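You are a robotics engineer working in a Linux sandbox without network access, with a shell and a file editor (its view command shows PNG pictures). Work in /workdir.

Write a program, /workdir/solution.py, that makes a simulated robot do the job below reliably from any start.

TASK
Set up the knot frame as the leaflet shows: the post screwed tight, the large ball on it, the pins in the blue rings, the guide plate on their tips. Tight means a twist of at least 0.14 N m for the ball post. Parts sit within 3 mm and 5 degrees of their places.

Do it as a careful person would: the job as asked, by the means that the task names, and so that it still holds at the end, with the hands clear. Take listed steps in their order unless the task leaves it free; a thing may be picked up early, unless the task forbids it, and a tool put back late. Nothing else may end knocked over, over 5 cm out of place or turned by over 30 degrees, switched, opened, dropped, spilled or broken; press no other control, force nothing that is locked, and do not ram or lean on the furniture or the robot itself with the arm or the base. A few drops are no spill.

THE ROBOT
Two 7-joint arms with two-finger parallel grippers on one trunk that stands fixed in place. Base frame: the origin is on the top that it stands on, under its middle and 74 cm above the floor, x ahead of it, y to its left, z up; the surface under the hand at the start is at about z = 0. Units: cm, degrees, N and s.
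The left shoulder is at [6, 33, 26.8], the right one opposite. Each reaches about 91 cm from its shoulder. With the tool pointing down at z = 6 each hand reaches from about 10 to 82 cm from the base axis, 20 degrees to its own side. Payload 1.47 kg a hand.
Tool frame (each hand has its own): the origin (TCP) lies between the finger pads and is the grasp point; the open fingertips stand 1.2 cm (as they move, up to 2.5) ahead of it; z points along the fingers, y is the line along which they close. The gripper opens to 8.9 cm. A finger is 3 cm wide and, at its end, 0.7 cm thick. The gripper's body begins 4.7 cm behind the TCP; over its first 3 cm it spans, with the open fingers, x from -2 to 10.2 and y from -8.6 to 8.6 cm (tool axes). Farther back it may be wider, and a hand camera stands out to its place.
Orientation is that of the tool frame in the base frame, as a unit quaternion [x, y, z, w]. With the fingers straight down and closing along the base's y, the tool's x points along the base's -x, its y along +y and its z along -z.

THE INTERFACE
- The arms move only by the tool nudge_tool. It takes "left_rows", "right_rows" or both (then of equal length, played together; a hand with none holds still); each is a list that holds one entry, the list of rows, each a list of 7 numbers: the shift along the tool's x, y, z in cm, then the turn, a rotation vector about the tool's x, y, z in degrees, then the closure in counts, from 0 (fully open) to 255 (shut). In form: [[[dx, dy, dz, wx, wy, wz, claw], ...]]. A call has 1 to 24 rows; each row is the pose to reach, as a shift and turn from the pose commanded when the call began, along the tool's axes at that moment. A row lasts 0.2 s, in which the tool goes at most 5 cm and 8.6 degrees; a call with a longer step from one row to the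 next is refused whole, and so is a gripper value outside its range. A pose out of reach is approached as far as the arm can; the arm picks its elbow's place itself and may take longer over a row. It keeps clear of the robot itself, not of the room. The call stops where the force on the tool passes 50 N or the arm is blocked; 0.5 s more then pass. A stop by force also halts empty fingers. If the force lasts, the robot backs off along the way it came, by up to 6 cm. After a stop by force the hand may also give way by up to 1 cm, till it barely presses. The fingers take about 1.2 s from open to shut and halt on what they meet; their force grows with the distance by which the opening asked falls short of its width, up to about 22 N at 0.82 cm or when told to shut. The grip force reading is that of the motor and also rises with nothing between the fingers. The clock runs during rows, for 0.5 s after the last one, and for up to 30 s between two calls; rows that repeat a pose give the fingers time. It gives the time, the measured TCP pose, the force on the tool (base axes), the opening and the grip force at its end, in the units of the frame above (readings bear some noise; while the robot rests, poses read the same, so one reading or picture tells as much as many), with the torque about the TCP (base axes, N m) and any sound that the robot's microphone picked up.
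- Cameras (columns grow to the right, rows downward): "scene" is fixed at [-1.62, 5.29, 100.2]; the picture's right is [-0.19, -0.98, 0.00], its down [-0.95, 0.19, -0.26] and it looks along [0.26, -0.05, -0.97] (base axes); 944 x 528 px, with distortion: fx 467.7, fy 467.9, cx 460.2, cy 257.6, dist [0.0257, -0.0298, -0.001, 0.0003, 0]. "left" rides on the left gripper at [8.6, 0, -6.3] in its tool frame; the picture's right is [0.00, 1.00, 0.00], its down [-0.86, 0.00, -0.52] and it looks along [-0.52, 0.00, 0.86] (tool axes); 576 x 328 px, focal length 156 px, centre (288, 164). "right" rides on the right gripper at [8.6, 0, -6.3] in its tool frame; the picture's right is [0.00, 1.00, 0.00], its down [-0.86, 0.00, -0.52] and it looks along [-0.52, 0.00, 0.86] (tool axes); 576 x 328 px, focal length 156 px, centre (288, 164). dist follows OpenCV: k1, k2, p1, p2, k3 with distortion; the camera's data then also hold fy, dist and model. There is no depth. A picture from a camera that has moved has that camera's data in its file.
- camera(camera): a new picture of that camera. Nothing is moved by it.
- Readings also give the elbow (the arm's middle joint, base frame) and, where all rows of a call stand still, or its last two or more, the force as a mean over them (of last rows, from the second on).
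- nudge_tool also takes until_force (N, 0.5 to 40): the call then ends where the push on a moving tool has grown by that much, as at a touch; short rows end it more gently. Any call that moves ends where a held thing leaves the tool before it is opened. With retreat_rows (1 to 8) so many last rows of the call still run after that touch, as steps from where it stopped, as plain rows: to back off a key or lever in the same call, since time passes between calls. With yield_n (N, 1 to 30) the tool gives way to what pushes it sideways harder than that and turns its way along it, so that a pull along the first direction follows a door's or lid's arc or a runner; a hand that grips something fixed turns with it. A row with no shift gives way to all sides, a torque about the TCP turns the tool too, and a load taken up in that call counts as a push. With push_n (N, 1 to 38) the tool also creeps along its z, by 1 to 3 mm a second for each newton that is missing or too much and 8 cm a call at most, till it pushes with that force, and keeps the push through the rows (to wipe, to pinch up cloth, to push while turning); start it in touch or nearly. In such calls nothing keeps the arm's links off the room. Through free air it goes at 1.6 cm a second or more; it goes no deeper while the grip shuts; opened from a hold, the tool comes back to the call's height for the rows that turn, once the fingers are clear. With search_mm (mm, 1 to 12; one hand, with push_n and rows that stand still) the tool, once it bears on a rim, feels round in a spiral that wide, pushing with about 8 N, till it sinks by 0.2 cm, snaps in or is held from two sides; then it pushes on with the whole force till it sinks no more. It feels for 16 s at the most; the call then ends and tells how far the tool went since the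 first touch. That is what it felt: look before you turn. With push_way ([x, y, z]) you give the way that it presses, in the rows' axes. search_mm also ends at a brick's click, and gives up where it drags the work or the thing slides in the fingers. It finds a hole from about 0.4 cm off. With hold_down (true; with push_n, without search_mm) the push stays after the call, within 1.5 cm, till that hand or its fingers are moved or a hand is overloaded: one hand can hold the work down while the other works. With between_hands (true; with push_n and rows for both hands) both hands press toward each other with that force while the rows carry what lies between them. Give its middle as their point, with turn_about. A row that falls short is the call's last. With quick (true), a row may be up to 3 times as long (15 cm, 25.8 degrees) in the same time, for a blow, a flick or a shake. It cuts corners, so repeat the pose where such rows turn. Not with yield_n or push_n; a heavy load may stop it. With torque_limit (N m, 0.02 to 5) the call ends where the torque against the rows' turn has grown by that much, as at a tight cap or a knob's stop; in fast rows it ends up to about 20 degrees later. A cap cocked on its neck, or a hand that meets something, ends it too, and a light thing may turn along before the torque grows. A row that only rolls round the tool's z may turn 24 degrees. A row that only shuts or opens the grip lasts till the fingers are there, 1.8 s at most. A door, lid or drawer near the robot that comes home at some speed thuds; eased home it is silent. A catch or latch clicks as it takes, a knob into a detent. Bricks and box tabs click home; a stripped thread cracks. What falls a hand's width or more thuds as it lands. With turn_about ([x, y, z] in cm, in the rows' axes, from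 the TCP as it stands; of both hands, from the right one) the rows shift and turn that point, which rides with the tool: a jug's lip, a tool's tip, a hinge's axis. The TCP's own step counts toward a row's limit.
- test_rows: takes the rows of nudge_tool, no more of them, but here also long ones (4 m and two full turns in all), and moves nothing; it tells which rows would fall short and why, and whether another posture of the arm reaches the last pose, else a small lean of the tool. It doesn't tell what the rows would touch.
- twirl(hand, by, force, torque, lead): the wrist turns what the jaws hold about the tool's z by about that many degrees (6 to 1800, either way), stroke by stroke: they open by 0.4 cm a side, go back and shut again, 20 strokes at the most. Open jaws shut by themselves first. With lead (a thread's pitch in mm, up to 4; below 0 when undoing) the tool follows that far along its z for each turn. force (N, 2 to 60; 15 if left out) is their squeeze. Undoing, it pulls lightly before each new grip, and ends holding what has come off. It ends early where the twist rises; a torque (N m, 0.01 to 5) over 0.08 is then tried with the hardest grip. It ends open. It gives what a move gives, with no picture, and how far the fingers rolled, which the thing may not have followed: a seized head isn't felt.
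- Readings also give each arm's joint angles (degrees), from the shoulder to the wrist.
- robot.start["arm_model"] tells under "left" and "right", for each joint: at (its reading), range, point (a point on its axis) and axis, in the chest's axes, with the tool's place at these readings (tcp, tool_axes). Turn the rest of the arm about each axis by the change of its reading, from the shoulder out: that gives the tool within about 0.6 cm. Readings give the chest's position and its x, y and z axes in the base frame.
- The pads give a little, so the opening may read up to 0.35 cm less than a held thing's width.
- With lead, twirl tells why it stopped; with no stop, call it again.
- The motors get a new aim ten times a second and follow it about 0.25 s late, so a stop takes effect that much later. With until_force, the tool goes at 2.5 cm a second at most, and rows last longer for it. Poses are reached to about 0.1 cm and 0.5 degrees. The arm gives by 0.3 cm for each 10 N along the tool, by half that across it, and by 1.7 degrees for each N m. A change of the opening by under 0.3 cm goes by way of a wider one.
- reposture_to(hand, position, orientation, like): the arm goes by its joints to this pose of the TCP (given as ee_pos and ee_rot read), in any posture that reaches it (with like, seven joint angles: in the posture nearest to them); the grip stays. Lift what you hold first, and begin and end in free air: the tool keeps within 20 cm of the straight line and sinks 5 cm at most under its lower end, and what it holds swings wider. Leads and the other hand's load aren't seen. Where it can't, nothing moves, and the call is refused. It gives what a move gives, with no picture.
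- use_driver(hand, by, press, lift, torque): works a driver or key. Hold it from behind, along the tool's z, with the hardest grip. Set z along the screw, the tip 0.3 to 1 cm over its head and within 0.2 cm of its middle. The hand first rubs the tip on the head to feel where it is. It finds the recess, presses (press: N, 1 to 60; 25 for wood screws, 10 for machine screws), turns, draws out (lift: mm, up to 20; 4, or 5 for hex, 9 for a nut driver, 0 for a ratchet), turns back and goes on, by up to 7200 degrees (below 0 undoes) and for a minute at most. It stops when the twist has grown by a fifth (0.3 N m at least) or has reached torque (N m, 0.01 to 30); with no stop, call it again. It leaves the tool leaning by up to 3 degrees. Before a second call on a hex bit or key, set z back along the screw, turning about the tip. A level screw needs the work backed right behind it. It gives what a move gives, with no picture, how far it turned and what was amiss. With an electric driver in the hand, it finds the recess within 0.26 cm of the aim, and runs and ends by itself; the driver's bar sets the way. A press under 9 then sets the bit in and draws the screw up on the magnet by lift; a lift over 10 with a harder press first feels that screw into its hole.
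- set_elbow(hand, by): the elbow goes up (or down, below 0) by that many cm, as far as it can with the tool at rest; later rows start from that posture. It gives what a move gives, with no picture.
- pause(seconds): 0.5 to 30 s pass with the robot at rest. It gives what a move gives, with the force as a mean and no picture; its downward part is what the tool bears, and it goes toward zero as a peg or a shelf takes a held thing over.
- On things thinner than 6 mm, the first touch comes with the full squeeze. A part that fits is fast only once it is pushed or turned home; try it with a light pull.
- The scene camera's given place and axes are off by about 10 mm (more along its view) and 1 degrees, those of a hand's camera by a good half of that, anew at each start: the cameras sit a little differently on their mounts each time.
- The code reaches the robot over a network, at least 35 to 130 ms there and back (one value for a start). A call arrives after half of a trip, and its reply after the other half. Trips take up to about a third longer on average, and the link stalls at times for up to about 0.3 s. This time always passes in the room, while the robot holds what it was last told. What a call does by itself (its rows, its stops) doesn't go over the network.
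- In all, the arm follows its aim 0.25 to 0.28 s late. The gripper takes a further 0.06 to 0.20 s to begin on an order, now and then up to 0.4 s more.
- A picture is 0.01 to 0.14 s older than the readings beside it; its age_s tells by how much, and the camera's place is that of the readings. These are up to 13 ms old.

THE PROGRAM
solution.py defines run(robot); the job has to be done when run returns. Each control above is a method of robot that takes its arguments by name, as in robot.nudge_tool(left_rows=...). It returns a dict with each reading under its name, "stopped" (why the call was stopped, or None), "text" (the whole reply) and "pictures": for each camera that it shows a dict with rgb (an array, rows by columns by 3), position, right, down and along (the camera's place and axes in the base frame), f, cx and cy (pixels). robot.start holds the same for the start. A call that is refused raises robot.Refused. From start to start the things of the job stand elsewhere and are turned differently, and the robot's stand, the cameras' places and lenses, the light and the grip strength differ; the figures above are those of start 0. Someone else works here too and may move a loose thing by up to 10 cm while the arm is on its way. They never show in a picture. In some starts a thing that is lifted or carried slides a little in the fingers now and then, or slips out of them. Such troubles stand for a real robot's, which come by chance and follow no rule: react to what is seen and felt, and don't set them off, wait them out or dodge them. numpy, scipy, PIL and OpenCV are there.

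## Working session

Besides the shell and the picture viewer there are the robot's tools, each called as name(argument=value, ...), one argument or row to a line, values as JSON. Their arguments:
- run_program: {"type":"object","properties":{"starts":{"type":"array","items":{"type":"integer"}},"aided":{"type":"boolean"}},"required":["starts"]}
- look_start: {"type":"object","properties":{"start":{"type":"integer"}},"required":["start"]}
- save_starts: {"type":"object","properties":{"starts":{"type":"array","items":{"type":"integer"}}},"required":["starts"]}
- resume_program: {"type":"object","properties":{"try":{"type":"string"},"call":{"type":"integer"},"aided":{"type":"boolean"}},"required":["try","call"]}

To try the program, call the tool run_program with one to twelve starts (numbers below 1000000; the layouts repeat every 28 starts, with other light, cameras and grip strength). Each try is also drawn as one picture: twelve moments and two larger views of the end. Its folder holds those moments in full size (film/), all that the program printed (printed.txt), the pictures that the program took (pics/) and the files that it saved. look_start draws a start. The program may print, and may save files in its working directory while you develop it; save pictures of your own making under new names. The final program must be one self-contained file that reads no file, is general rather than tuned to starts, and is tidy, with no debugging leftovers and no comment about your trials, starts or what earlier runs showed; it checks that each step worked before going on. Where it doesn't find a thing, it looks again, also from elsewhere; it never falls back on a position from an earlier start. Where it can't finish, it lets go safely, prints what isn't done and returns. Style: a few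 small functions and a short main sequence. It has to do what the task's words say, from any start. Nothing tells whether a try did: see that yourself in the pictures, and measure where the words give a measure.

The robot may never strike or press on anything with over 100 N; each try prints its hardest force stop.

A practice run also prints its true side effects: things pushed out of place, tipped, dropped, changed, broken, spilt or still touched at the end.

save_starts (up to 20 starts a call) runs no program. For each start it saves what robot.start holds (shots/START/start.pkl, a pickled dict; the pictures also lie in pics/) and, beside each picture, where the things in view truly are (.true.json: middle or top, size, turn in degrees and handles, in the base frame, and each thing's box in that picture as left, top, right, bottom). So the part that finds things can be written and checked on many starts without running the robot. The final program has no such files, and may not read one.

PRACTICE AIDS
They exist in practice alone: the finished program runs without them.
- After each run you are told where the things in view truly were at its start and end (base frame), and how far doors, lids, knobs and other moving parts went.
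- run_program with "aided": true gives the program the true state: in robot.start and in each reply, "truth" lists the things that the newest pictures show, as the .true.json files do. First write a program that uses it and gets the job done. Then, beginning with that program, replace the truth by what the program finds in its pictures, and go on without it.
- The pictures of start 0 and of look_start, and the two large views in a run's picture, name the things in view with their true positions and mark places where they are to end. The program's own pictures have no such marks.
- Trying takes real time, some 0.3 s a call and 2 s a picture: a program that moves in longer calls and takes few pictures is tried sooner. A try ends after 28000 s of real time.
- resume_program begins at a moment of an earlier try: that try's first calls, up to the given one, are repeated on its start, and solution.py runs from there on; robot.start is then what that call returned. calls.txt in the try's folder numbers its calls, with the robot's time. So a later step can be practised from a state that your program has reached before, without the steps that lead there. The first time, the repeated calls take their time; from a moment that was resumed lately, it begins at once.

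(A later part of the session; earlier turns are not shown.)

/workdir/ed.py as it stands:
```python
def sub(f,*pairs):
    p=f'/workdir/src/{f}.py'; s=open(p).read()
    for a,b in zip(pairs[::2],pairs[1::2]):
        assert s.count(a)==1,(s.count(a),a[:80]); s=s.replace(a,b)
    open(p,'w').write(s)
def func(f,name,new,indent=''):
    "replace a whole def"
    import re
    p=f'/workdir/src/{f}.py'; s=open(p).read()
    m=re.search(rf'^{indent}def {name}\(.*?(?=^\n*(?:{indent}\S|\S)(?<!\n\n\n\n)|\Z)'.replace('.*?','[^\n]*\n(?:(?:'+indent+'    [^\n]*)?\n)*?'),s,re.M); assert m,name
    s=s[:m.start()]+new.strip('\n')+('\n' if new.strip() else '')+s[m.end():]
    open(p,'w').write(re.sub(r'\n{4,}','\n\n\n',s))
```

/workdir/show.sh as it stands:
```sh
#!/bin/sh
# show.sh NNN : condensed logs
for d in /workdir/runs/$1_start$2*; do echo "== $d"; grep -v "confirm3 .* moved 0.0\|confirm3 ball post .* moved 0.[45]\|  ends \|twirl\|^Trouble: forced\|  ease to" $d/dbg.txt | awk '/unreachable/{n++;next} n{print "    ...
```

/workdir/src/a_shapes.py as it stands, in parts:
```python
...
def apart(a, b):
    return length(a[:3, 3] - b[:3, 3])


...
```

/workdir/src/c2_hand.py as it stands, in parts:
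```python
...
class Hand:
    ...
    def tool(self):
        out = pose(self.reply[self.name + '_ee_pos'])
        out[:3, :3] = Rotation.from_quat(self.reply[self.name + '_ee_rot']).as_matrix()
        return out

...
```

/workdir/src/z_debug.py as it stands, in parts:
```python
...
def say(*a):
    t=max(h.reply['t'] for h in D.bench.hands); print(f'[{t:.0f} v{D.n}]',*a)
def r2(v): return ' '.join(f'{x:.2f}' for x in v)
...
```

run_program(
  starts=[5,7,9,13],
  aided=true,
)

```text
start 5: the program ran to its end; ended at 3171 s after 1568 calls; force stops 0; side effects: none; picture: runs/020_start5/film.png
truly, at the start (base frame, cm): pin block middle [34.9, 12.3, 1.3], turned -59.0 degrees; large core ball middle [35.0, -15.5, 1.9], turned -29.0 degrees; frame pin middle [26.5, -19.2, 6.2], turned 90.0 degrees; frame pin middle [30.0, -21.0, 6.2], turned 90.0 degrees; frame pin middle [33.6, -22.9, 6.2], turned 90.0 degrees; frame pin middle [37.1, -24.8, 6.2], turned 90.0 degrees; guide plate middle [38.0, 1.8, 0.5], turned 109.0 degrees; ball post middle [45.8, -4.8, 1.6], turned 173.0 degrees; spindle cap middle [43.8, 24.0, 0.9], turned -90.0 degrees; knot frame leaflet middle [60.4, -4.5, 13.3], turned -84.0 degrees; thumb nut middle [37.8, 25.0, 0.8], turned -90.0 degrees; red buckle tongue middle [27.9, 22.2, 0.7], turned -10.0 degrees; short post middle [37.1, 33.7, 3.1], turned 96.0 degrees; small core ball middle [40.3, -12.9, 2.1], turned 90.0 degrees; green bobbin middle [45.3, 38.5, 2.2], turned 90.0 degrees; bobbin spindle middle [44.8, 47.4, 4.2], turned 90.0 degrees
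truly, at the end (base frame, cm): pin block middle [28.3, -6.0, 2.5], turned -90.0 degrees; large core ball middle [28.3, -6.0, 8.6], turned -4.0 degrees; frame pin middle [12.1, -29.9, 0.4], turned 27.0 degrees; frame pin middle [30.5, -20.9, 6.2], turned 122.0 degrees; frame pin middle [33.6, -22.9, 6.2], turned 90.0 degrees; frame pin middle [37.1, -24.8, 6.2], turned 90.0 degrees; guide plate middle [38.0, 1.8, 0.5], turned 109.0 degrees; ball post middle [28.3, -6.0, 5.3], turned 112.0 degrees; orange bobbin middle [45.3, 61.5, 2.2], turned 90.0 degrees; cuff loom bed middle [30.4, 50.0, 2.1], turned -90.0 degrees; bobbin spindle middle [44.8, 52.6, 4.2], turned 90.0 degrees; bobbin spindle middle [44.8, 47.4, 4.2], turned 90.0 degrees

start 7: the program crashed; ended at 1189 s after 575 calls; force stops 0; side effects: fist pin1 is still touched; picture: runs/020_start7/film.png
truly, at the start (base frame, cm): pin block middle [28.4, 20.8, 1.3], turned -113.0 degrees; large core ball middle [33.4, -6.0, 1.9], turned -110.0 degrees; frame pin middle [26.5, -9.2, 6.2], turned 90.0 degrees; frame pin middle [30.0, -11.1, 6.2], turned 90.0 degrees; frame pin middle [33.6, -12.9, 6.2], turned 90.0 degrees; frame pin middle [37.1, -14.8, 6.2], turned 90.0 degrees; guide plate middle [14.3, 22.9, 0.5], turned -161.0 degrees; ball post middle [17.7, -9.1, 1.6], turned -14.0 degrees; knot frame leaflet middle [55.9, 2.6, 13.3], turned -96.0 degrees; small core ball middle [40.3, -2.9, 2.1], turned 90.0 degrees; red buckle tongue middle [27.9, 32.2, 0.7], turned -10.0 degrees; thumb nut middle [37.8, 35.0, 0.8], turned -90.0 degrees; spindle cap middle [43.8, 34.0, 0.9], turned -90.0 degrees; short post middle [37.1, 43.6, 3.1], turned 96.0 degrees
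truly, at the end (base frame, cm): pin block middle [28.3, 4.0, 2.5], turned -90.0 degrees; large core ball middle [28.3, 4.0, 8.6], turned -42.0 degrees; frame pin middle [26.3, 2.0, 7.0], turned 124.0 degrees; frame pin middle [32.9, 15.4, 9.6], turned 176.0 degrees; frame pin middle [33.6, -12.9, 6.2], turned 90.0 degrees; frame pin middle [37.1, -14.8, 6.2], turned 90.0 degrees; guide plate middle [14.3, 22.9, 0.5], turned -161.0 degrees; ball post middle [28.3, 4.0, 5.3], turned 16.0 degrees; red buckle tongue middle [27.9, 32.2, 0.7], turned -10.0 degrees; small core ball middle [40.3, -2.9, 2.1], turned 90.0 degrees; knot frame leaflet middle [55.9, 2.6, 13.3], turned -96.0 degrees; green bobbin middle [45.3, 48.5, 2.2], turned 90.0 degrees; bobbin spindle middle [44.8, 57.4, 4.2], turned 90.0 degrees
Traceback (most recent call last):
  File "solution.py", line 1457, in <lambda>
    new=lambda *a,**k:f(old,*a,**k)
                      ~^^^^^^^^^^^^
  File "solution.py", line 1538, in _
    try: G.get('scenario',old)(robot)
         ~~~~~~~~~~~~~~~~~~~~~^^^^^^^
  File "solution.py", line 1419, in run
    more = attempt(next_step)
  File "solution.py", line 1413, in attempt
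    return action(bench, *args)
  File "solution.py", line 1402, in next_step
    if not step(bench):
           ~~~~^^^^^^^
  File "solution.py", line 1378, in seat_pin
    placed = feel_for_tip(bench, pin) and (put(bench, pin, corners, rim, 1.2) or put(bench, pin, bench.vacant(bench.slots()), 1.8, 0.5))
                                           ~~~^^^^^^^^^^^^^^^^^^^^^^^^^^^^^^^
  File "solution.py", line 1259, in put
    deliver(bench, *way, rim - early)
    ~~~~~~~^^^^^^^^^^^^^^^^^^^^^^^^^^
  File "solution.py", line 1546, in deliver
    if DROPS[thing.kind]<=0 or length((goal-bench.base.at)[:2,3])>4 or getattr(thing,'dropped',0)>=1: return _deliver(bench,hand,goal,depth)
                                                                                                             ~~~~~~~~^^^^^^^^^^^^^^^^^^^^^^^
  File "solution.py", line 1241, in deliver
    travel(bench, hand, raised(goal, depth + 2.5) @ inverse(hand.grip))
    ~~~~~~^^^^^^^^^^^^^^^^^^^^^^^^^^^^^^^^^^^^^^^^^^^^^^^^^^^^^^^^^^^^^
  File "solution.py", line 1017, in travel
    hand.move(*way)
    ~~~~~~~~~^^^^^^
  File "solution.py", line 772, in move
    self.play(self.path(stops, step=2.5 if self.held else 4))
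    ~~~~~~~~~^^^^^^^^^^^^^^^^^^^^^^^^^^^^^^^^^^^^^^^^^^^^^^^^
  File "solution.py", line 1457, in <lambda>
    new=lambda *a,**k:f(old,*a,**k)
                      ~^^^^^^^^^^^^
  File "solution.py", line 1477, in _
    if r: say('    stop',r2(s.tool[:3,3]),'aim',r2(poses[-1][:3,3]),'F',s.reply[s.name+'_ft_force'],'gap',s.gap,'' if 'as was asked' in s.reply['stopped'] else s.reply['stopped'][:140])
                                                                                                                      ^^^^^^^^^^^^^^^^^^^^^^^^^^^^^^^^^^^^
TypeError: argument of type 'NoneType' is not iterable

start 9: the program crashed; ended at 1007 s after 484 calls; force stops 0; side effects: fist pin2 on the floor; picture: runs/020_start9/film.png
truly, at the start (base frame, cm): pin block middle [17.8, -21.2, 1.3], turned -162.0 degrees; large core ball middle [26.7, -35.5, 1.9], turned 162.0 degrees; frame pin middle [26.5, -24.2, 6.2], turned 90.0 degrees; frame pin middle [30.0, -26.1, 6.2], turned 90.0 degrees; frame pin middle [33.6, -27.9, 6.2], turned 90.0 degrees; frame pin middle [37.1, -29.8, 6.2], turned 90.0 degrees; guide plate middle [42.2, 7.0, 0.5], turned 76.0 degrees; knot frame leaflet middle [58.6, -1.1, 13.3], turned -89.0 degrees; small core ball middle [40.3, -17.9, 2.1], turned 90.0 degrees; spindle cap middle [43.8, 19.0, 0.9], turned -90.0 degrees; thumb nut middle [37.8, 20.0, 0.8], turned -90.0 degrees; red buckle tongue middle [27.9, 17.2, 0.7], turned -10.0 degrees; short post middle [37.1, 28.6, 3.1], turned 96.0 degrees; green bobbin middle [45.3, 33.5, 2.2], turned 90.0 degrees
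truly, at the end (base frame, cm): pin block middle [28.3, -11.0, 2.5], turned 180.0 degrees; large core ball middle [28.3, -11.0, 8.6], turned -93.0 degrees; frame pin middle [26.3, -9.0, 7.0], turned 151.0 degrees; frame pin middle [30.3, -13.0, 7.0], turned -11.0 degrees; frame pin middle [37.1, -29.8, 6.2], turned 90.0 degrees; guide plate middle [42.2, 7.0, 0.5], turned 76.0 degrees; ball post middle [28.3, -11.0, 5.3], turned -22.0 degrees; red buckle tongue middle [26.1, 17.4, 0.7], turned -4.0 degrees; thumb nut middle [37.8, 20.0, 0.8], turned -90.0 degrees; short post middle [37.1, 28.6, 3.1], turned 96.0 degrees; spindle cap middle [43.8, 19.0, 0.9], turned -90.0 degrees; green bobbin middle [45.3, 33.5, 2.2], turned 90.0 degrees; cuff loom bed middle [30.4, 45.3, 2.1], turned -90.0 degrees; bobbin spindle middle [44.8, 42.4, 4.2], turned 90.0 degrees
Traceback (most recent call last):
  File "solution.py", line 1457, in <lambda>
    new=lambda *a,**k:f(old,*a,**k)
                      ~^^^^^^^^^^^^
  File "solution.py", line 1538, in _
    try: G.get('scenario',old)(robot)
         ~~~~~~~~~~~~~~~~~~~~~^^^^^^^
  File "solution.py", line 1419, in run
    more = attempt(next_step)
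  File "solution.py", line 1413, in attempt
    return action(bench, *args)
  File "solution.py", line 1400, in next_step
    take_stock(bench)
    ~~~~~~~~~~^^^^^^^
  File "solution.py", line 1167, in take_stock
    search(bench, part)
    ~~~~~~^^^^^^^^^^^^^
  File "solution.py", line 1099, in search
    for views in lookouts(bench, thing):
                 ~~~~~~~~^^^^^^^^^^^^^^
  File "solution.py", line 1092, in lookouts
    yield from (retake(bench, thing, *earlier) for earlier in bench.album[::-1])
  File "solution.py", line 1092, in <genexpr>
    yield from (retake(bench, thing, *earlier) for earlier in bench.album[::-1])
                ~~~~~~^^^^^^^^^^^^^^^^^^^^^^^^
  File "solution.py", line 1050, in retake
    travel(bench, hand, old.tool)
    ~~~~~~^^^^^^^^^^^^^^^^^^^^^^^
  File "solution.py", line 1017, in travel
    hand.move(*way)
    ~~~~~~~~~^^^^^^
  File "solution.py", line 772, in move
    self.play(self.path(stops, step=2.5 if self.held else 4))
    ~~~~~~~~~^^^^^^^^^^^^^^^^^^^^^^^^^^^^^^^^^^^^^^^^^^^^^^^^
  File "solution.py", line 1457, in <lambda>
    new=lambda *a,**k:f(old,*a,**k)
                      ~^^^^^^^^^^^^
  File "solution.py", line 1477, in _
    if r: say('    stop',r2(s.tool[:3,3]),'aim',r2(poses[-1][:3,3]),'F',s.reply[s.name+'_ft_force'],'gap',s.gap,'' if 'as was asked' in s.reply['stopped'] else s.reply['stopped'][:140])
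                                                                                                                      ^^^^^^^^^^^^^^^^^^^^^^^^^^^^^^^^^^^^
TypeError: argument of type 'NoneType' is not iterable

start 13: the program crashed; ended at 1158 s after 549 calls; force stops 0; side effects: fist pin0 is still touched; picture: runs/020_start13/film.png
truly, at the start (base frame, cm): pin block middle [20.5, 4.8, 1.3], turned 1.0 degrees; large core ball middle [40.1, -2.6, 1.9], turned 163.0 degrees; frame pin middle [26.5, -24.2, 6.2], turned 90.0 degrees; frame pin middle [30.0, -26.0, 6.2], turned 90.0 degrees; frame pin middle [33.6, -27.9, 6.2], turned 90.0 degrees; frame pin middle [37.1, -29.8, 6.2], turned 90.0 degrees; guide plate middle [34.9, 7.7, 0.5], turned 85.0 degrees; ball post middle [31.2, 0.1, 1.6], turned -58.0 degrees; spindle cap middle [43.8, 19.0, 0.9], turned -90.0 degrees; thumb nut middle [37.8, 20.0, 0.8], turned -90.0 degrees; knot frame leaflet middle [60.2, -15.8, 13.3], turned -105.0 degrees; red buckle tongue middle [27.9, 17.2, 0.7], turned -10.0 degrees; small core ball middle [40.3, -17.9, 2.1], turned 90.0 degrees; short post middle [37.1, 28.7, 3.1], turned 96.0 degrees; green bobbin middle [45.3, 33.5, 2.2], turned 90.0 degrees
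truly, at the end (base frame, cm): pin block middle [28.3, -11.0, 2.5], turned 0.0 degrees; large core ball middle [28.3, -11.0, 8.6], turned 95.0 degrees; frame pin middle [17.9, 6.2, 7.3], turned 172.0 degrees; frame pin middle [30.0, -26.0, 6.2], turned 90.0 degrees; frame pin middle [33.6, -27.9, 6.2], turned 90.0 degrees; frame pin middle [37.1, -29.8, 6.2], turned 90.0 degrees; guide plate middle [34.9, 7.7, 0.5], turned 85.0 degrees; ball post middle [28.3, -11.0, 5.3], turned -175.0 degrees; red buckle tongue middle [27.9, 17.2, 0.7], turned -10.0 degrees; thumb nut middle [37.8, 20.0, 0.8], turned -90.0 degrees; short post middle [37.1, 28.7, 3.1], turned 96.0 degrees; spindle cap middle [43.8, 19.0, 0.9], turned -90.0 degrees; long post middle [37.0, 63.5, 3.1], turned -95.0 degrees; small core ball middle [40.3, -17.9, 2.1], turned 90.0 degrees; green bobbin middle [45.3, 33.5, 2.2], turned 90.0 degrees; cuff loom bed middle [30.4, 45.0, 2.1], turned -90.0 degrees
Traceback (most recent call last):
  File "solution.py", line 1457, in <lambda>
    new=lambda *a,**k:f(old,*a,**k)
                      ~^^^^^^^^^^^^
  File "solution.py", line 1538, in _
    try: G.get('scenario',old)(robot)
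         ~~~~~~~~~~~~~~~~~~~~~^^^^^^^
  File "solution.py", line 1421, in run
    attempt(set_down)
    ~~~~~~~^^^^^^^^^^
  File "solution.py", line 1413, in attempt
    return action(bench, *args)
  File "solution.py", line 1332, in set_down
    deliver(bench, hand, min(goals, key=lambda at: awkwardness(hand, at @ inverse(hand.grip))), 0)
    ~~~~~~~^^^^^^^^^^^^^^^^^^^^^^^^^^^^^^^^^^^^^^^^^^^^^^^^^^^^^^^^^^^^^^^^^^^^^^^^^^^^^^^^^^^^^^^
  File "solution.py", line 1546, in deliver
    if DROPS[thing.kind]<=0 or length((goal-bench.base.at)[:2,3])>4 or getattr(thing,'dropped',0)>=1: return _deliver(bench,hand,goal,depth)
                                                                                                             ~~~~~~~~^^^^^^^^^^^^^^^^^^^^^^^
  File "solution.py", line 1241, in deliver
    travel(bench, hand, raised(goal, depth + 2.5) @ inverse(hand.grip))
    ~~~~~~^^^^^^^^^^^^^^^^^^^^^^^^^^^^^^^^^^^^^^^^^^^^^^^^^^^^^^^^^^^^^
  File "solution.py", line 1017, in travel
    hand.move(*way)
    ~~~~~~~~~^^^^^^
  File "solution.py", line 772, in move
    self.play(self.path(stops, step=2.5 if self.held else 4))
    ~~~~~~~~~^^^^^^^^^^^^^^^^^^^^^^^^^^^^^^^^^^^^^^^^^^^^^^^^
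  File "solution.py", line 1457, in <lambda>
    new=lambda *a,**k:f(old,*a,**k)
                      ~^^^^^^^^^^^^
  File "solution.py", line 1477, in _
    if r: say('    stop',r2(s.tool[:3,3]),'aim',r2(poses[-1][:3,3]),'F',s.reply[s.name+'_ft_force'],'gap',s.gap,'' if 'as was asked' in s.reply['stopped'] else s.reply['stopped'][:140])
                                                                                                                      ^^^^^^^^^^^^^^^^^^^^^^^^^^^^^^^^^^^^
TypeError: argument of type 'NoneType' is not iterable
```

```bash
cd /workdir && python3 - <<'E'
from ed import *
sub('z_debug', """'' if 'as was asked' in s.reply['stopped'] else s.reply['stopped'][:140])
        elif apart(s.tool,poses[-1])>1: say('    SHORT',s.name,r2(s.tool[:3,3]),'aim',r2(poses[-1][:3,3]))
""", """'' if 'as was asked' in str(s.reply['stopped']) else (s.reply['stopped'] or 'SHORT '+s.name+' J '+str(s.reply[s.name+'_joint angles']))[:140])
""")
E
./show.sh 020 5 170 | head -150
```

```text
== /workdir/runs/020_start5
[74] SURVEY -0.28 0.71 -0.02 0 -0.02 -0.45 | 0.01 -0.61 0.07 0.25 -0.10 -0.56 |
    base .04 -.03 yaw -.1;  rack -.01 -.04 yaw .1; block .01 .04 -.05 yaw -.5;  post .10 .03;  ball .02 -.03; plate .02 .02 yaw -.0;
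[74] PICK pin block at 34.91 12.34 1.25 right yaw -149 lean 0,-0 open 8.2 room 2.8
[119]     stop 28.29 -5.97 4.03 aim 28.27 -5.93 3.77 gap 5.63 
[139] PICK ball post at 45.90 -4.77 1.60 right yaw -0 lean 0,0 open 4.8 room 2.0
[159] FORCED DROP ball post 36.47 -5.36 8.73
[189]     signs 0.03 0 
[189]   locate ball post True [0.55, 0.49, 0.51, 0.78, 0.78, 0.56, -0.0] 44.01 2.37 1.10 tilt 90 err 0.01 -0.03 0 tilt 90.0/89 head -113/157.0
[202]   locate ball post True [0.92, 0.92, 0.91, 0.54, 0.54, 0.31, 0.91] 43.96 2.37 1.10 tilt 90 err -0.04 -0.03 0 tilt 90.0/89 head -113/157.0
[216] PICK ball post at 43.96 2.37 1.10 left yaw 67 lean -0,-15 open 2.9 room 0.4
[230]     signs 0.03 0 
[238]   grip 0.84 change -0.01 -0.02 -0.10 err -0.07 -0.04 -0.13
[270] PICK ball post at 28.31 -5.99 5.86 left yaw 120 lean -0,0 open 3.6 room 1.5
[428] PICK large ball at 35.02 -15.53 1.90 right yaw -135 lean 0,0 open 6.4 room 0.2
[454]     stop 28.27 -5.89 10.29 aim 28.30 -5.92 10.08 gap 3.76 
[475] PICK pin at 26.49 -19.23 6.15 right yaw 150 lean 0,0 open 3.4 room 2.5
[495] FORCED DROP pin 26.35 -7.93 21.89
[529]   locate pin True [0.9, 0.91, 0.91, 0.69, 0.71, 0.64, 0.49] 11.81 -28.96 0.40 tilt 90 err -0.09 -0.06 0 tilt 90.0/90 head 116/-154.0
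[559]   locate pin True [0.79] 11.36 -29.19 0.40 tilt 90 err -0.54 -0.29 0 tilt 90.0/90 head 112/-154.0
[559]   felt False head 112
[636] SHOVE pin 11.36 -29.19 0.40
   (2 unreachable)
[652]   shoved True
[701]   locate pin True [0.87, 0.85, 0.86, 0.85, 0.76, 0.69, 0.87] 11.84 -29.79 0.40 tilt 90 err -0.26 0.11 0 tilt 90.0/90 head 115/27.0
[729]   locate pin True [0.8] 11.73 -30.15 0.40 tilt 90 err -0.37 -0.25 0 tilt 90.0/90 head 111/27.0
[729]   felt False head 111
[806] SHOVE pin 11.73 -30.15 0.40
   (12 unreachable)
[838]   shoved False
[838] PICK pin at 30.02 -21.10 6.15 right yaw 150 lean 0,0 open 3.4 room 2.5
[858] FORCED DROP pin 29.32 -18.72 14.75
[891]   locate pin True [0.91, 0.8, 0.75, 0.92, 0.6, 0.68, 0.16] 12.94 -28.53 1.47 tilt 83 err 0.84 1.37 1.07 tilt 83.4/90 head 109/27.0
   (2 unreachable)
[915]   locate pin True [0.87] 12.15 -29.63 0.40 tilt 90 err 0.05 0.27 0 tilt 90.0/90 head -67/27.0
[915]   felt False head -67
[992] SHOVE pin 12.15 -29.63 0.40
   (6 unreachable)
[1028]   shoved True
[1079]   locate pin True [0.87, 0.83, 0.84, 0.52, 0.16, 0.47, 0.88] 11.94 -29.74 0.40 tilt 90 err -0.16 0.16 0 tilt 90.0/90 head -65/27.0
[1105]   locate pin False [0.91]   err -0.16 0.16 0 tilt 90.0/90 head -65/27.0
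[1132]   locate pin True [0.5, 0.42, 0.18, 0.66, 0.69, 0.53, 0.77] 27.30 -10.35 10.00 tilt 22 err -3.20 10.55 3.80 tilt 22.1/6
[1146]   locate pin False [0.5]   err -3.20 10.55 3.80 tilt 22.1/6
[1172]   locate pin True [0.78, 0.16, 0.45, 0.7, 0.92, 0.91, 0.21] 26.75 -0.24 7.78 tilt 30 err -3.75 20.66 1.58 tilt 30.2/6
[1186]   locate pin False [0.41]   err -3.75 20.66 1.58 tilt 30.2/6
[1197]   locate pin False [-0.06]   err -3.75 20.66 1.58 tilt 30.2/6
[1208]   locate pin False [0.31]   err -3.75 20.66 1.58 tilt 30.2/6
[1219]   locate pin False [0.48]   err -3.75 20.66 1.58 tilt 30.2/6
[1232]   locate pin False [0.07]   err -3.75 20.66 1.58 tilt 30.2/6
[1243]   locate pin False [0.27]   err -3.75 20.66 1.58 tilt 30.2/6
[1266]   locate pin False [0.24]   err -3.75 20.66 1.58 tilt 30.2/6
[1294]   locate pin False [-0.02]   err -3.75 20.66 1.58 tilt 30.2/6
[1305]   locate pin False [0.23]   err -3.75 20.66 1.58 tilt 30.2/6
[1316]   locate pin False [0.4]   err -3.75 20.66 1.58 tilt 30.2/6
[1342]   locate pin False [-0.01]   err -3.75 20.66 1.58 tilt 30.2/6
Trouble: the pin is nowhere to be seen
[1378]   locate pin True [0.93, 0.74, 0.77, 0.92, 0.77, 0.84, -0.01] 12.17 -29.67 0.40 tilt 90 err 0.07 0.23 0 tilt 90.0/90 head -65/27.0
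[1405]   locate pin False [0.92]   err 0.07 0.23 0 tilt 90.0/90 head -65/27.0
[1432]   locate pin True [0.35, 0.42, 0.48, 0.35, 0.74, 0.66, 0.69] 30.33 -7.98 6.95 tilt 0 err -0.17 12.92 0.75 tilt 0.0/6
[1446]   locate pin False [-0.22]   err -0.17 12.92 0.75 tilt 0.0/6
[1472]   locate pin True [0.95, 0.64, 0.96, 0.95, 0.83, 0.66, -0.33] 26.39 0.19 8.24 tilt 32 err -4.11 21.09 2.04 tilt 32.5/6
[1484]   locate pin False [0.38]   err -4.11 21.09 2.04 tilt 32.5/6
[1494]   locate pin False [0.38]   err -4.11 21.09 2.04 tilt 32.5/6
[1505]   locate pin False [0.32]   err -4.11 21.09 2.04 tilt 32.5/6
[1516]   locate pin False [0.55]   err -4.11 21.09 2.04 tilt 32.5/6
[1528]   locate pin False [0.11]   err -4.11 21.09 2.04 tilt 32.5/6
[1540]   locate pin False [0.23]   err -4.11 21.09 2.04 tilt 32.5/6
[1563]   locate pin False [0.17]   err -4.11 21.09 2.04 tilt 32.5/6
[1590]   locate pin False [0.13]   err -4.11 21.09 2.04 tilt 32.5/6
[1602]   locate pin False [0.16]   err -4.11 21.09 2.04 tilt 32.5/6
[1613]   locate pin False [0.34]   err -4.11 21.09 2.04 tilt 32.5/6
[1639]   locate pin False [0.07]   err -4.11 21.09 2.04 tilt 32.5/6
Trouble: the pin is nowhere to be seen
[1675]   locate pin True [0.82, 0.91, 0.82, 0.55, 0.58, 0.64, -0.04] 12.94 -29.55 1.01 tilt 84 err 0.84 0.35 0.61 tilt 83.9/90 head 107/27.0
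[1702]   locate pin False [0.92]   err 0.84 0.35 0.61 tilt 83.9/90 head 107/27.0
[1730]   locate pin True [0.23, 0.78, 0.38, 0.62, 0.42, 0.64, 0.79] 12.64 -29.45 1.67 tilt 78 err 0.54 0.45 1.27 tilt 77.7/90 head 110/27.0
[1753]   locate pin False [0.87]   err 0.54 0.45 1.27 tilt 77.7/90 head 110/27.0
[1765]   locate pin False [0.94, 0.84, 0.94, -0.43, 0.51, 0.24, 0.84]   err 0.54 0.45 1.27 tilt 77.7/90 head 110/27.0
[1778]   locate pin False [0.89]   err 0.54 0.45 1.27 tilt 77.7/90 head 110/27.0
[1788]   locate pin False [0.8]   err 0.54 0.45 1.27 tilt 77.7/90 head 110/27.0
[1800]   locate pin False [0.8]   err 0.54 0.45 1.27 tilt 77.7/90 head 110/27.0
[1812]   locate pin False [0.86]   err 0.54 0.45 1.27 tilt 77.7/90 head 110/27.0
[1824]   locate pin False [0.83]   err 0.54 0.45 1.27 tilt 77.7/90 head 110/27.0
   (3 unreachable)
[1850]   locate pin False [0.78]   err 0.54 0.45 1.27 tilt 77.7/90 head 110/27.0
[1875]   locate pin True [0.72] 11.90 -30.12 1.04 tilt 84 err -0.20 -0.22 0.64 tilt 83.6/90 head 110/27.0
[1886]   locate pin True [0.73] 11.66 -29.72 1.05 tilt 84 err -0.44 0.18 0.65 tilt 83.7/90 head 111/27.0
[1886]   felt False head 111
[1946] SHOVE pin 11.66 -29.72 1.05
   (2 unreachable)
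[1961]     stop 11.86 -25.81 3.08 aim 13.86 -25.14 7.62 gap 1.22 stopped in row 1 (left hand): the arm was blocked (arm near the robot's body); the commanded pose is now 
[1961]   shoved True
[2010]   locate pin True [0.93, 0.85, 0.8, 0.84, -0.17, 0.24, 0.67] 12.05 -29.61 0.40 tilt 90 err -0.05 0.29 0 tilt 90.0/90 head -65/27.0
[2037]   locate pin False [0.9]   err -0.05 0.29 0 tilt 90.0/90 head -65/27.0
[2064]   locate pin True [0.4, 0.33, 0.77, 0.56, 0.76, 0.26, 0.73] 30.33 -7.98 6.95 tilt 0 err -0.17 12.92 0.75 tilt 0.0/6
[2078]   locate pin False [-0.08]   err -0.17 12.92 0.75 tilt 0.0/6
[2104]   locate pin True [0.83, 0.71, 0.89, 0.85, 0.93, 0.75, -0.32] 27.10 0.76 8.80 tilt 29 err -3.40 21.66 2.60 tilt 29.4/6
[2118]   locate pin False [0.21]   err -3.40 21.66 2.60 tilt 29.4/6
[2129]   locate pin False [0.0]   err -3.40 21.66 2.60 tilt 29.4/6
[2141]   locate pin False [0.19]   err -3.40 21.66 2.60 tilt 29.4/6
[2152]   locate pin False [0.48]   err -3.40 21.66 2.60 tilt 29.4/6
[2164]   locate pin False [0.04]   err -3.40 21.66 2.60 tilt 29.4/6
[2176]   locate pin False [0.22]   err -3.40 21.66 2.60 tilt 29.4/6
[2200]   locate pin False [0.39]   err -3.40 21.66 2.60 tilt 29.4/6
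[2227]   locate pin False [0.19]   err -3.40 21.66 2.60 tilt 29.4/6
[2238]   locate pin False [0.13]   err -3.40 21.66 2.60 tilt 29.4/6
[2250]   locate pin False [0.47]   err -3.40 21.66 2.60 tilt 29.4/6
[2276]   locate pin False [0.0]   err -3.40 21.66 2.60 tilt 29.4/6
Trouble: the pin is nowhere to be seen
[2312]   locate pin True [0.93, 0.84, 0.9, 0.94, 0.46, 0.24, 0.01] 11.97 -29.73 0.40 tilt 90 err -0.13 0.17 0 tilt 90.0/90 head 118/27.0
[2339]   locate pin False [0.93]   err -0.13 0.17 0 tilt 90.0/90 head 118/27.0
[2366]   locate pin True [0.18, 0.4, 0.85, 0.76, 0.43, 0.47, 0.56] 27.20 -10.54 10.22 tilt 21 err -3.30 10.36 4.02 tilt 20.7/6
[2379]   locate pin False [0.41]   err -3.30 10.36 4.02 tilt 20.7/6
[2405]   locate pin True [0.88, 0.94, 0.78, 0.42, 0.87, 0.09, 0.21] 26.93 0.30 7.95 tilt 29 err -3.57 21.20 1.75 tilt 29.0/6
[2419]   locate pin False [0.25]   err -3.57 21.20 1.75 tilt 29.0/6
[2429]   locate pin False [0.18]   err -3.57 21.20 1.75 tilt 29.0/6
[2439]   locate pin False [0.23]   err -3.57 21.20 1.75 tilt 29.0/6
[2451]   locate pin False [0.51]   err -3.57 21.20 1.75 tilt 29.0/6
[2463]   locate pin False [0.05]   err -3.57 21.20 1.75 tilt 29.0/6
[2474]   locate pin False [0.12]   err -3.57 21.20 1.75 tilt 29.0/6
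[2498]   locate pin False [0.27]   err -3.57 21.20 1.75 tilt 29.0/6
[2525]   locate pin False [0.06]   err -3.57 21.20 1.75 tilt 29.0/6
[2537]   locate pin False [0.1]   err -3.57 21.20 1.75 tilt 29.0/6
[2548]   locate pin False [0.48]   err -3.57 21.20 1.75 tilt 29.0/6
[2574]   locate pin False [0.0]   err -3.57 21.20 1.75 tilt 29.0/6
Trouble: the pin is nowhere to be seen
[2610]   locate pin True [0.94, 0.93, 0.8, 0.84, 0.93, 0.7, -0.02] 12.03 -29.60 0.40 tilt 90 err -0.07 0.30 0 tilt 90.0/90 head 116/27.0
[2637]   locate pin False [0.93]   err -0.07 0.30 0 tilt 90.0/90 head 116/27.0
[2664]   locate pin True [0.28, 0.06, 0.14, 0.76, 0.7, 0.68, 0.61] 27.11 -10.34 10.60 tilt 19 err -3.39 10.56 4.40 tilt 19.4/6
[2678]   locate pin False [0.42]   err -3.39 10.56 4.40 tilt 19.4/6
[2704]   locate pin False [0.87, 0.95, 0.89, 0.94, 0.95, 0.22, 0.17]   err -3.39 10.56 4.40 tilt 19.4/6
[2716]   locate pin False [0.38]   err -3.39 10.56 4.40 tilt 19.4/6
[2727]   locate pin False [0.48]   err -3.39 10.56 4.40 tilt 19.4/6
[2738]   locate pin False [0.46]   err -3.39 10.56 4.40 tilt 19.4/6
[2751]   locate pin False [0.56]   err -3.39 10.56 4.40 tilt 19.4/6
[2762]   locate pin False [0.31]   err -3.39 10.56 4.40 tilt 19.4/6
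   (3 unreachable)
[2788]   locate pin False [0.29]   err -3.39 10.56 4.40 tilt 19.4/6
[2813]   locate pin False [0.41]   err -3.39 10.56 4.40 tilt 19.4/6
[2825]   locate pin False [0.08]   err -3.39 10.56 4.40 tilt 19.4/6
[2836]   locate pin False [0.44]   err -3.39 10.56 4.40 tilt 19.4/6
[2862]   locate pin False [0.37]   err -3.39 10.56 4.40 tilt 19.4/6
Trouble: the pin is nowhere to be seen
[2898]   locate pin True [0.84, 0.83, 0.81, 0.74, 0.83, 0.57, 0.01] 12.13 -29.58 0.40 tilt 90 err 0.03 0.32 0 tilt 90.0/90 head -68/27.0
[2925]   locate pin False [0.9]   err 0.03 0.32 0 tilt 90.0/90 head -68/27.0
[2952]   locate pin True [0.7, 0.79, 0.76, 0.8, 0.38, 0.78, 0.71] 27.26 -10.62 10.29 tilt 22 err -3.24 10.28 4.09 tilt 21.8/6
[2965]   locate pin False [0.5]   err -3.24 10.28 4.09 tilt 21.8/6
[2992]   locate pin True [0.95, 0.96, 0.72, 0.83, -0.32, -0.34, 0.18] 26.77 1.31 9.94 tilt 30 err -3.73 22.21 3.74 tilt 30.4/6
[3005]   locate pin False [0.3]   err -3.73 22.21 3.74 tilt 30.4/6
[3016]   locate pin False [0.02]   err -3.73 22.21 3.74 tilt 30.4/6
```

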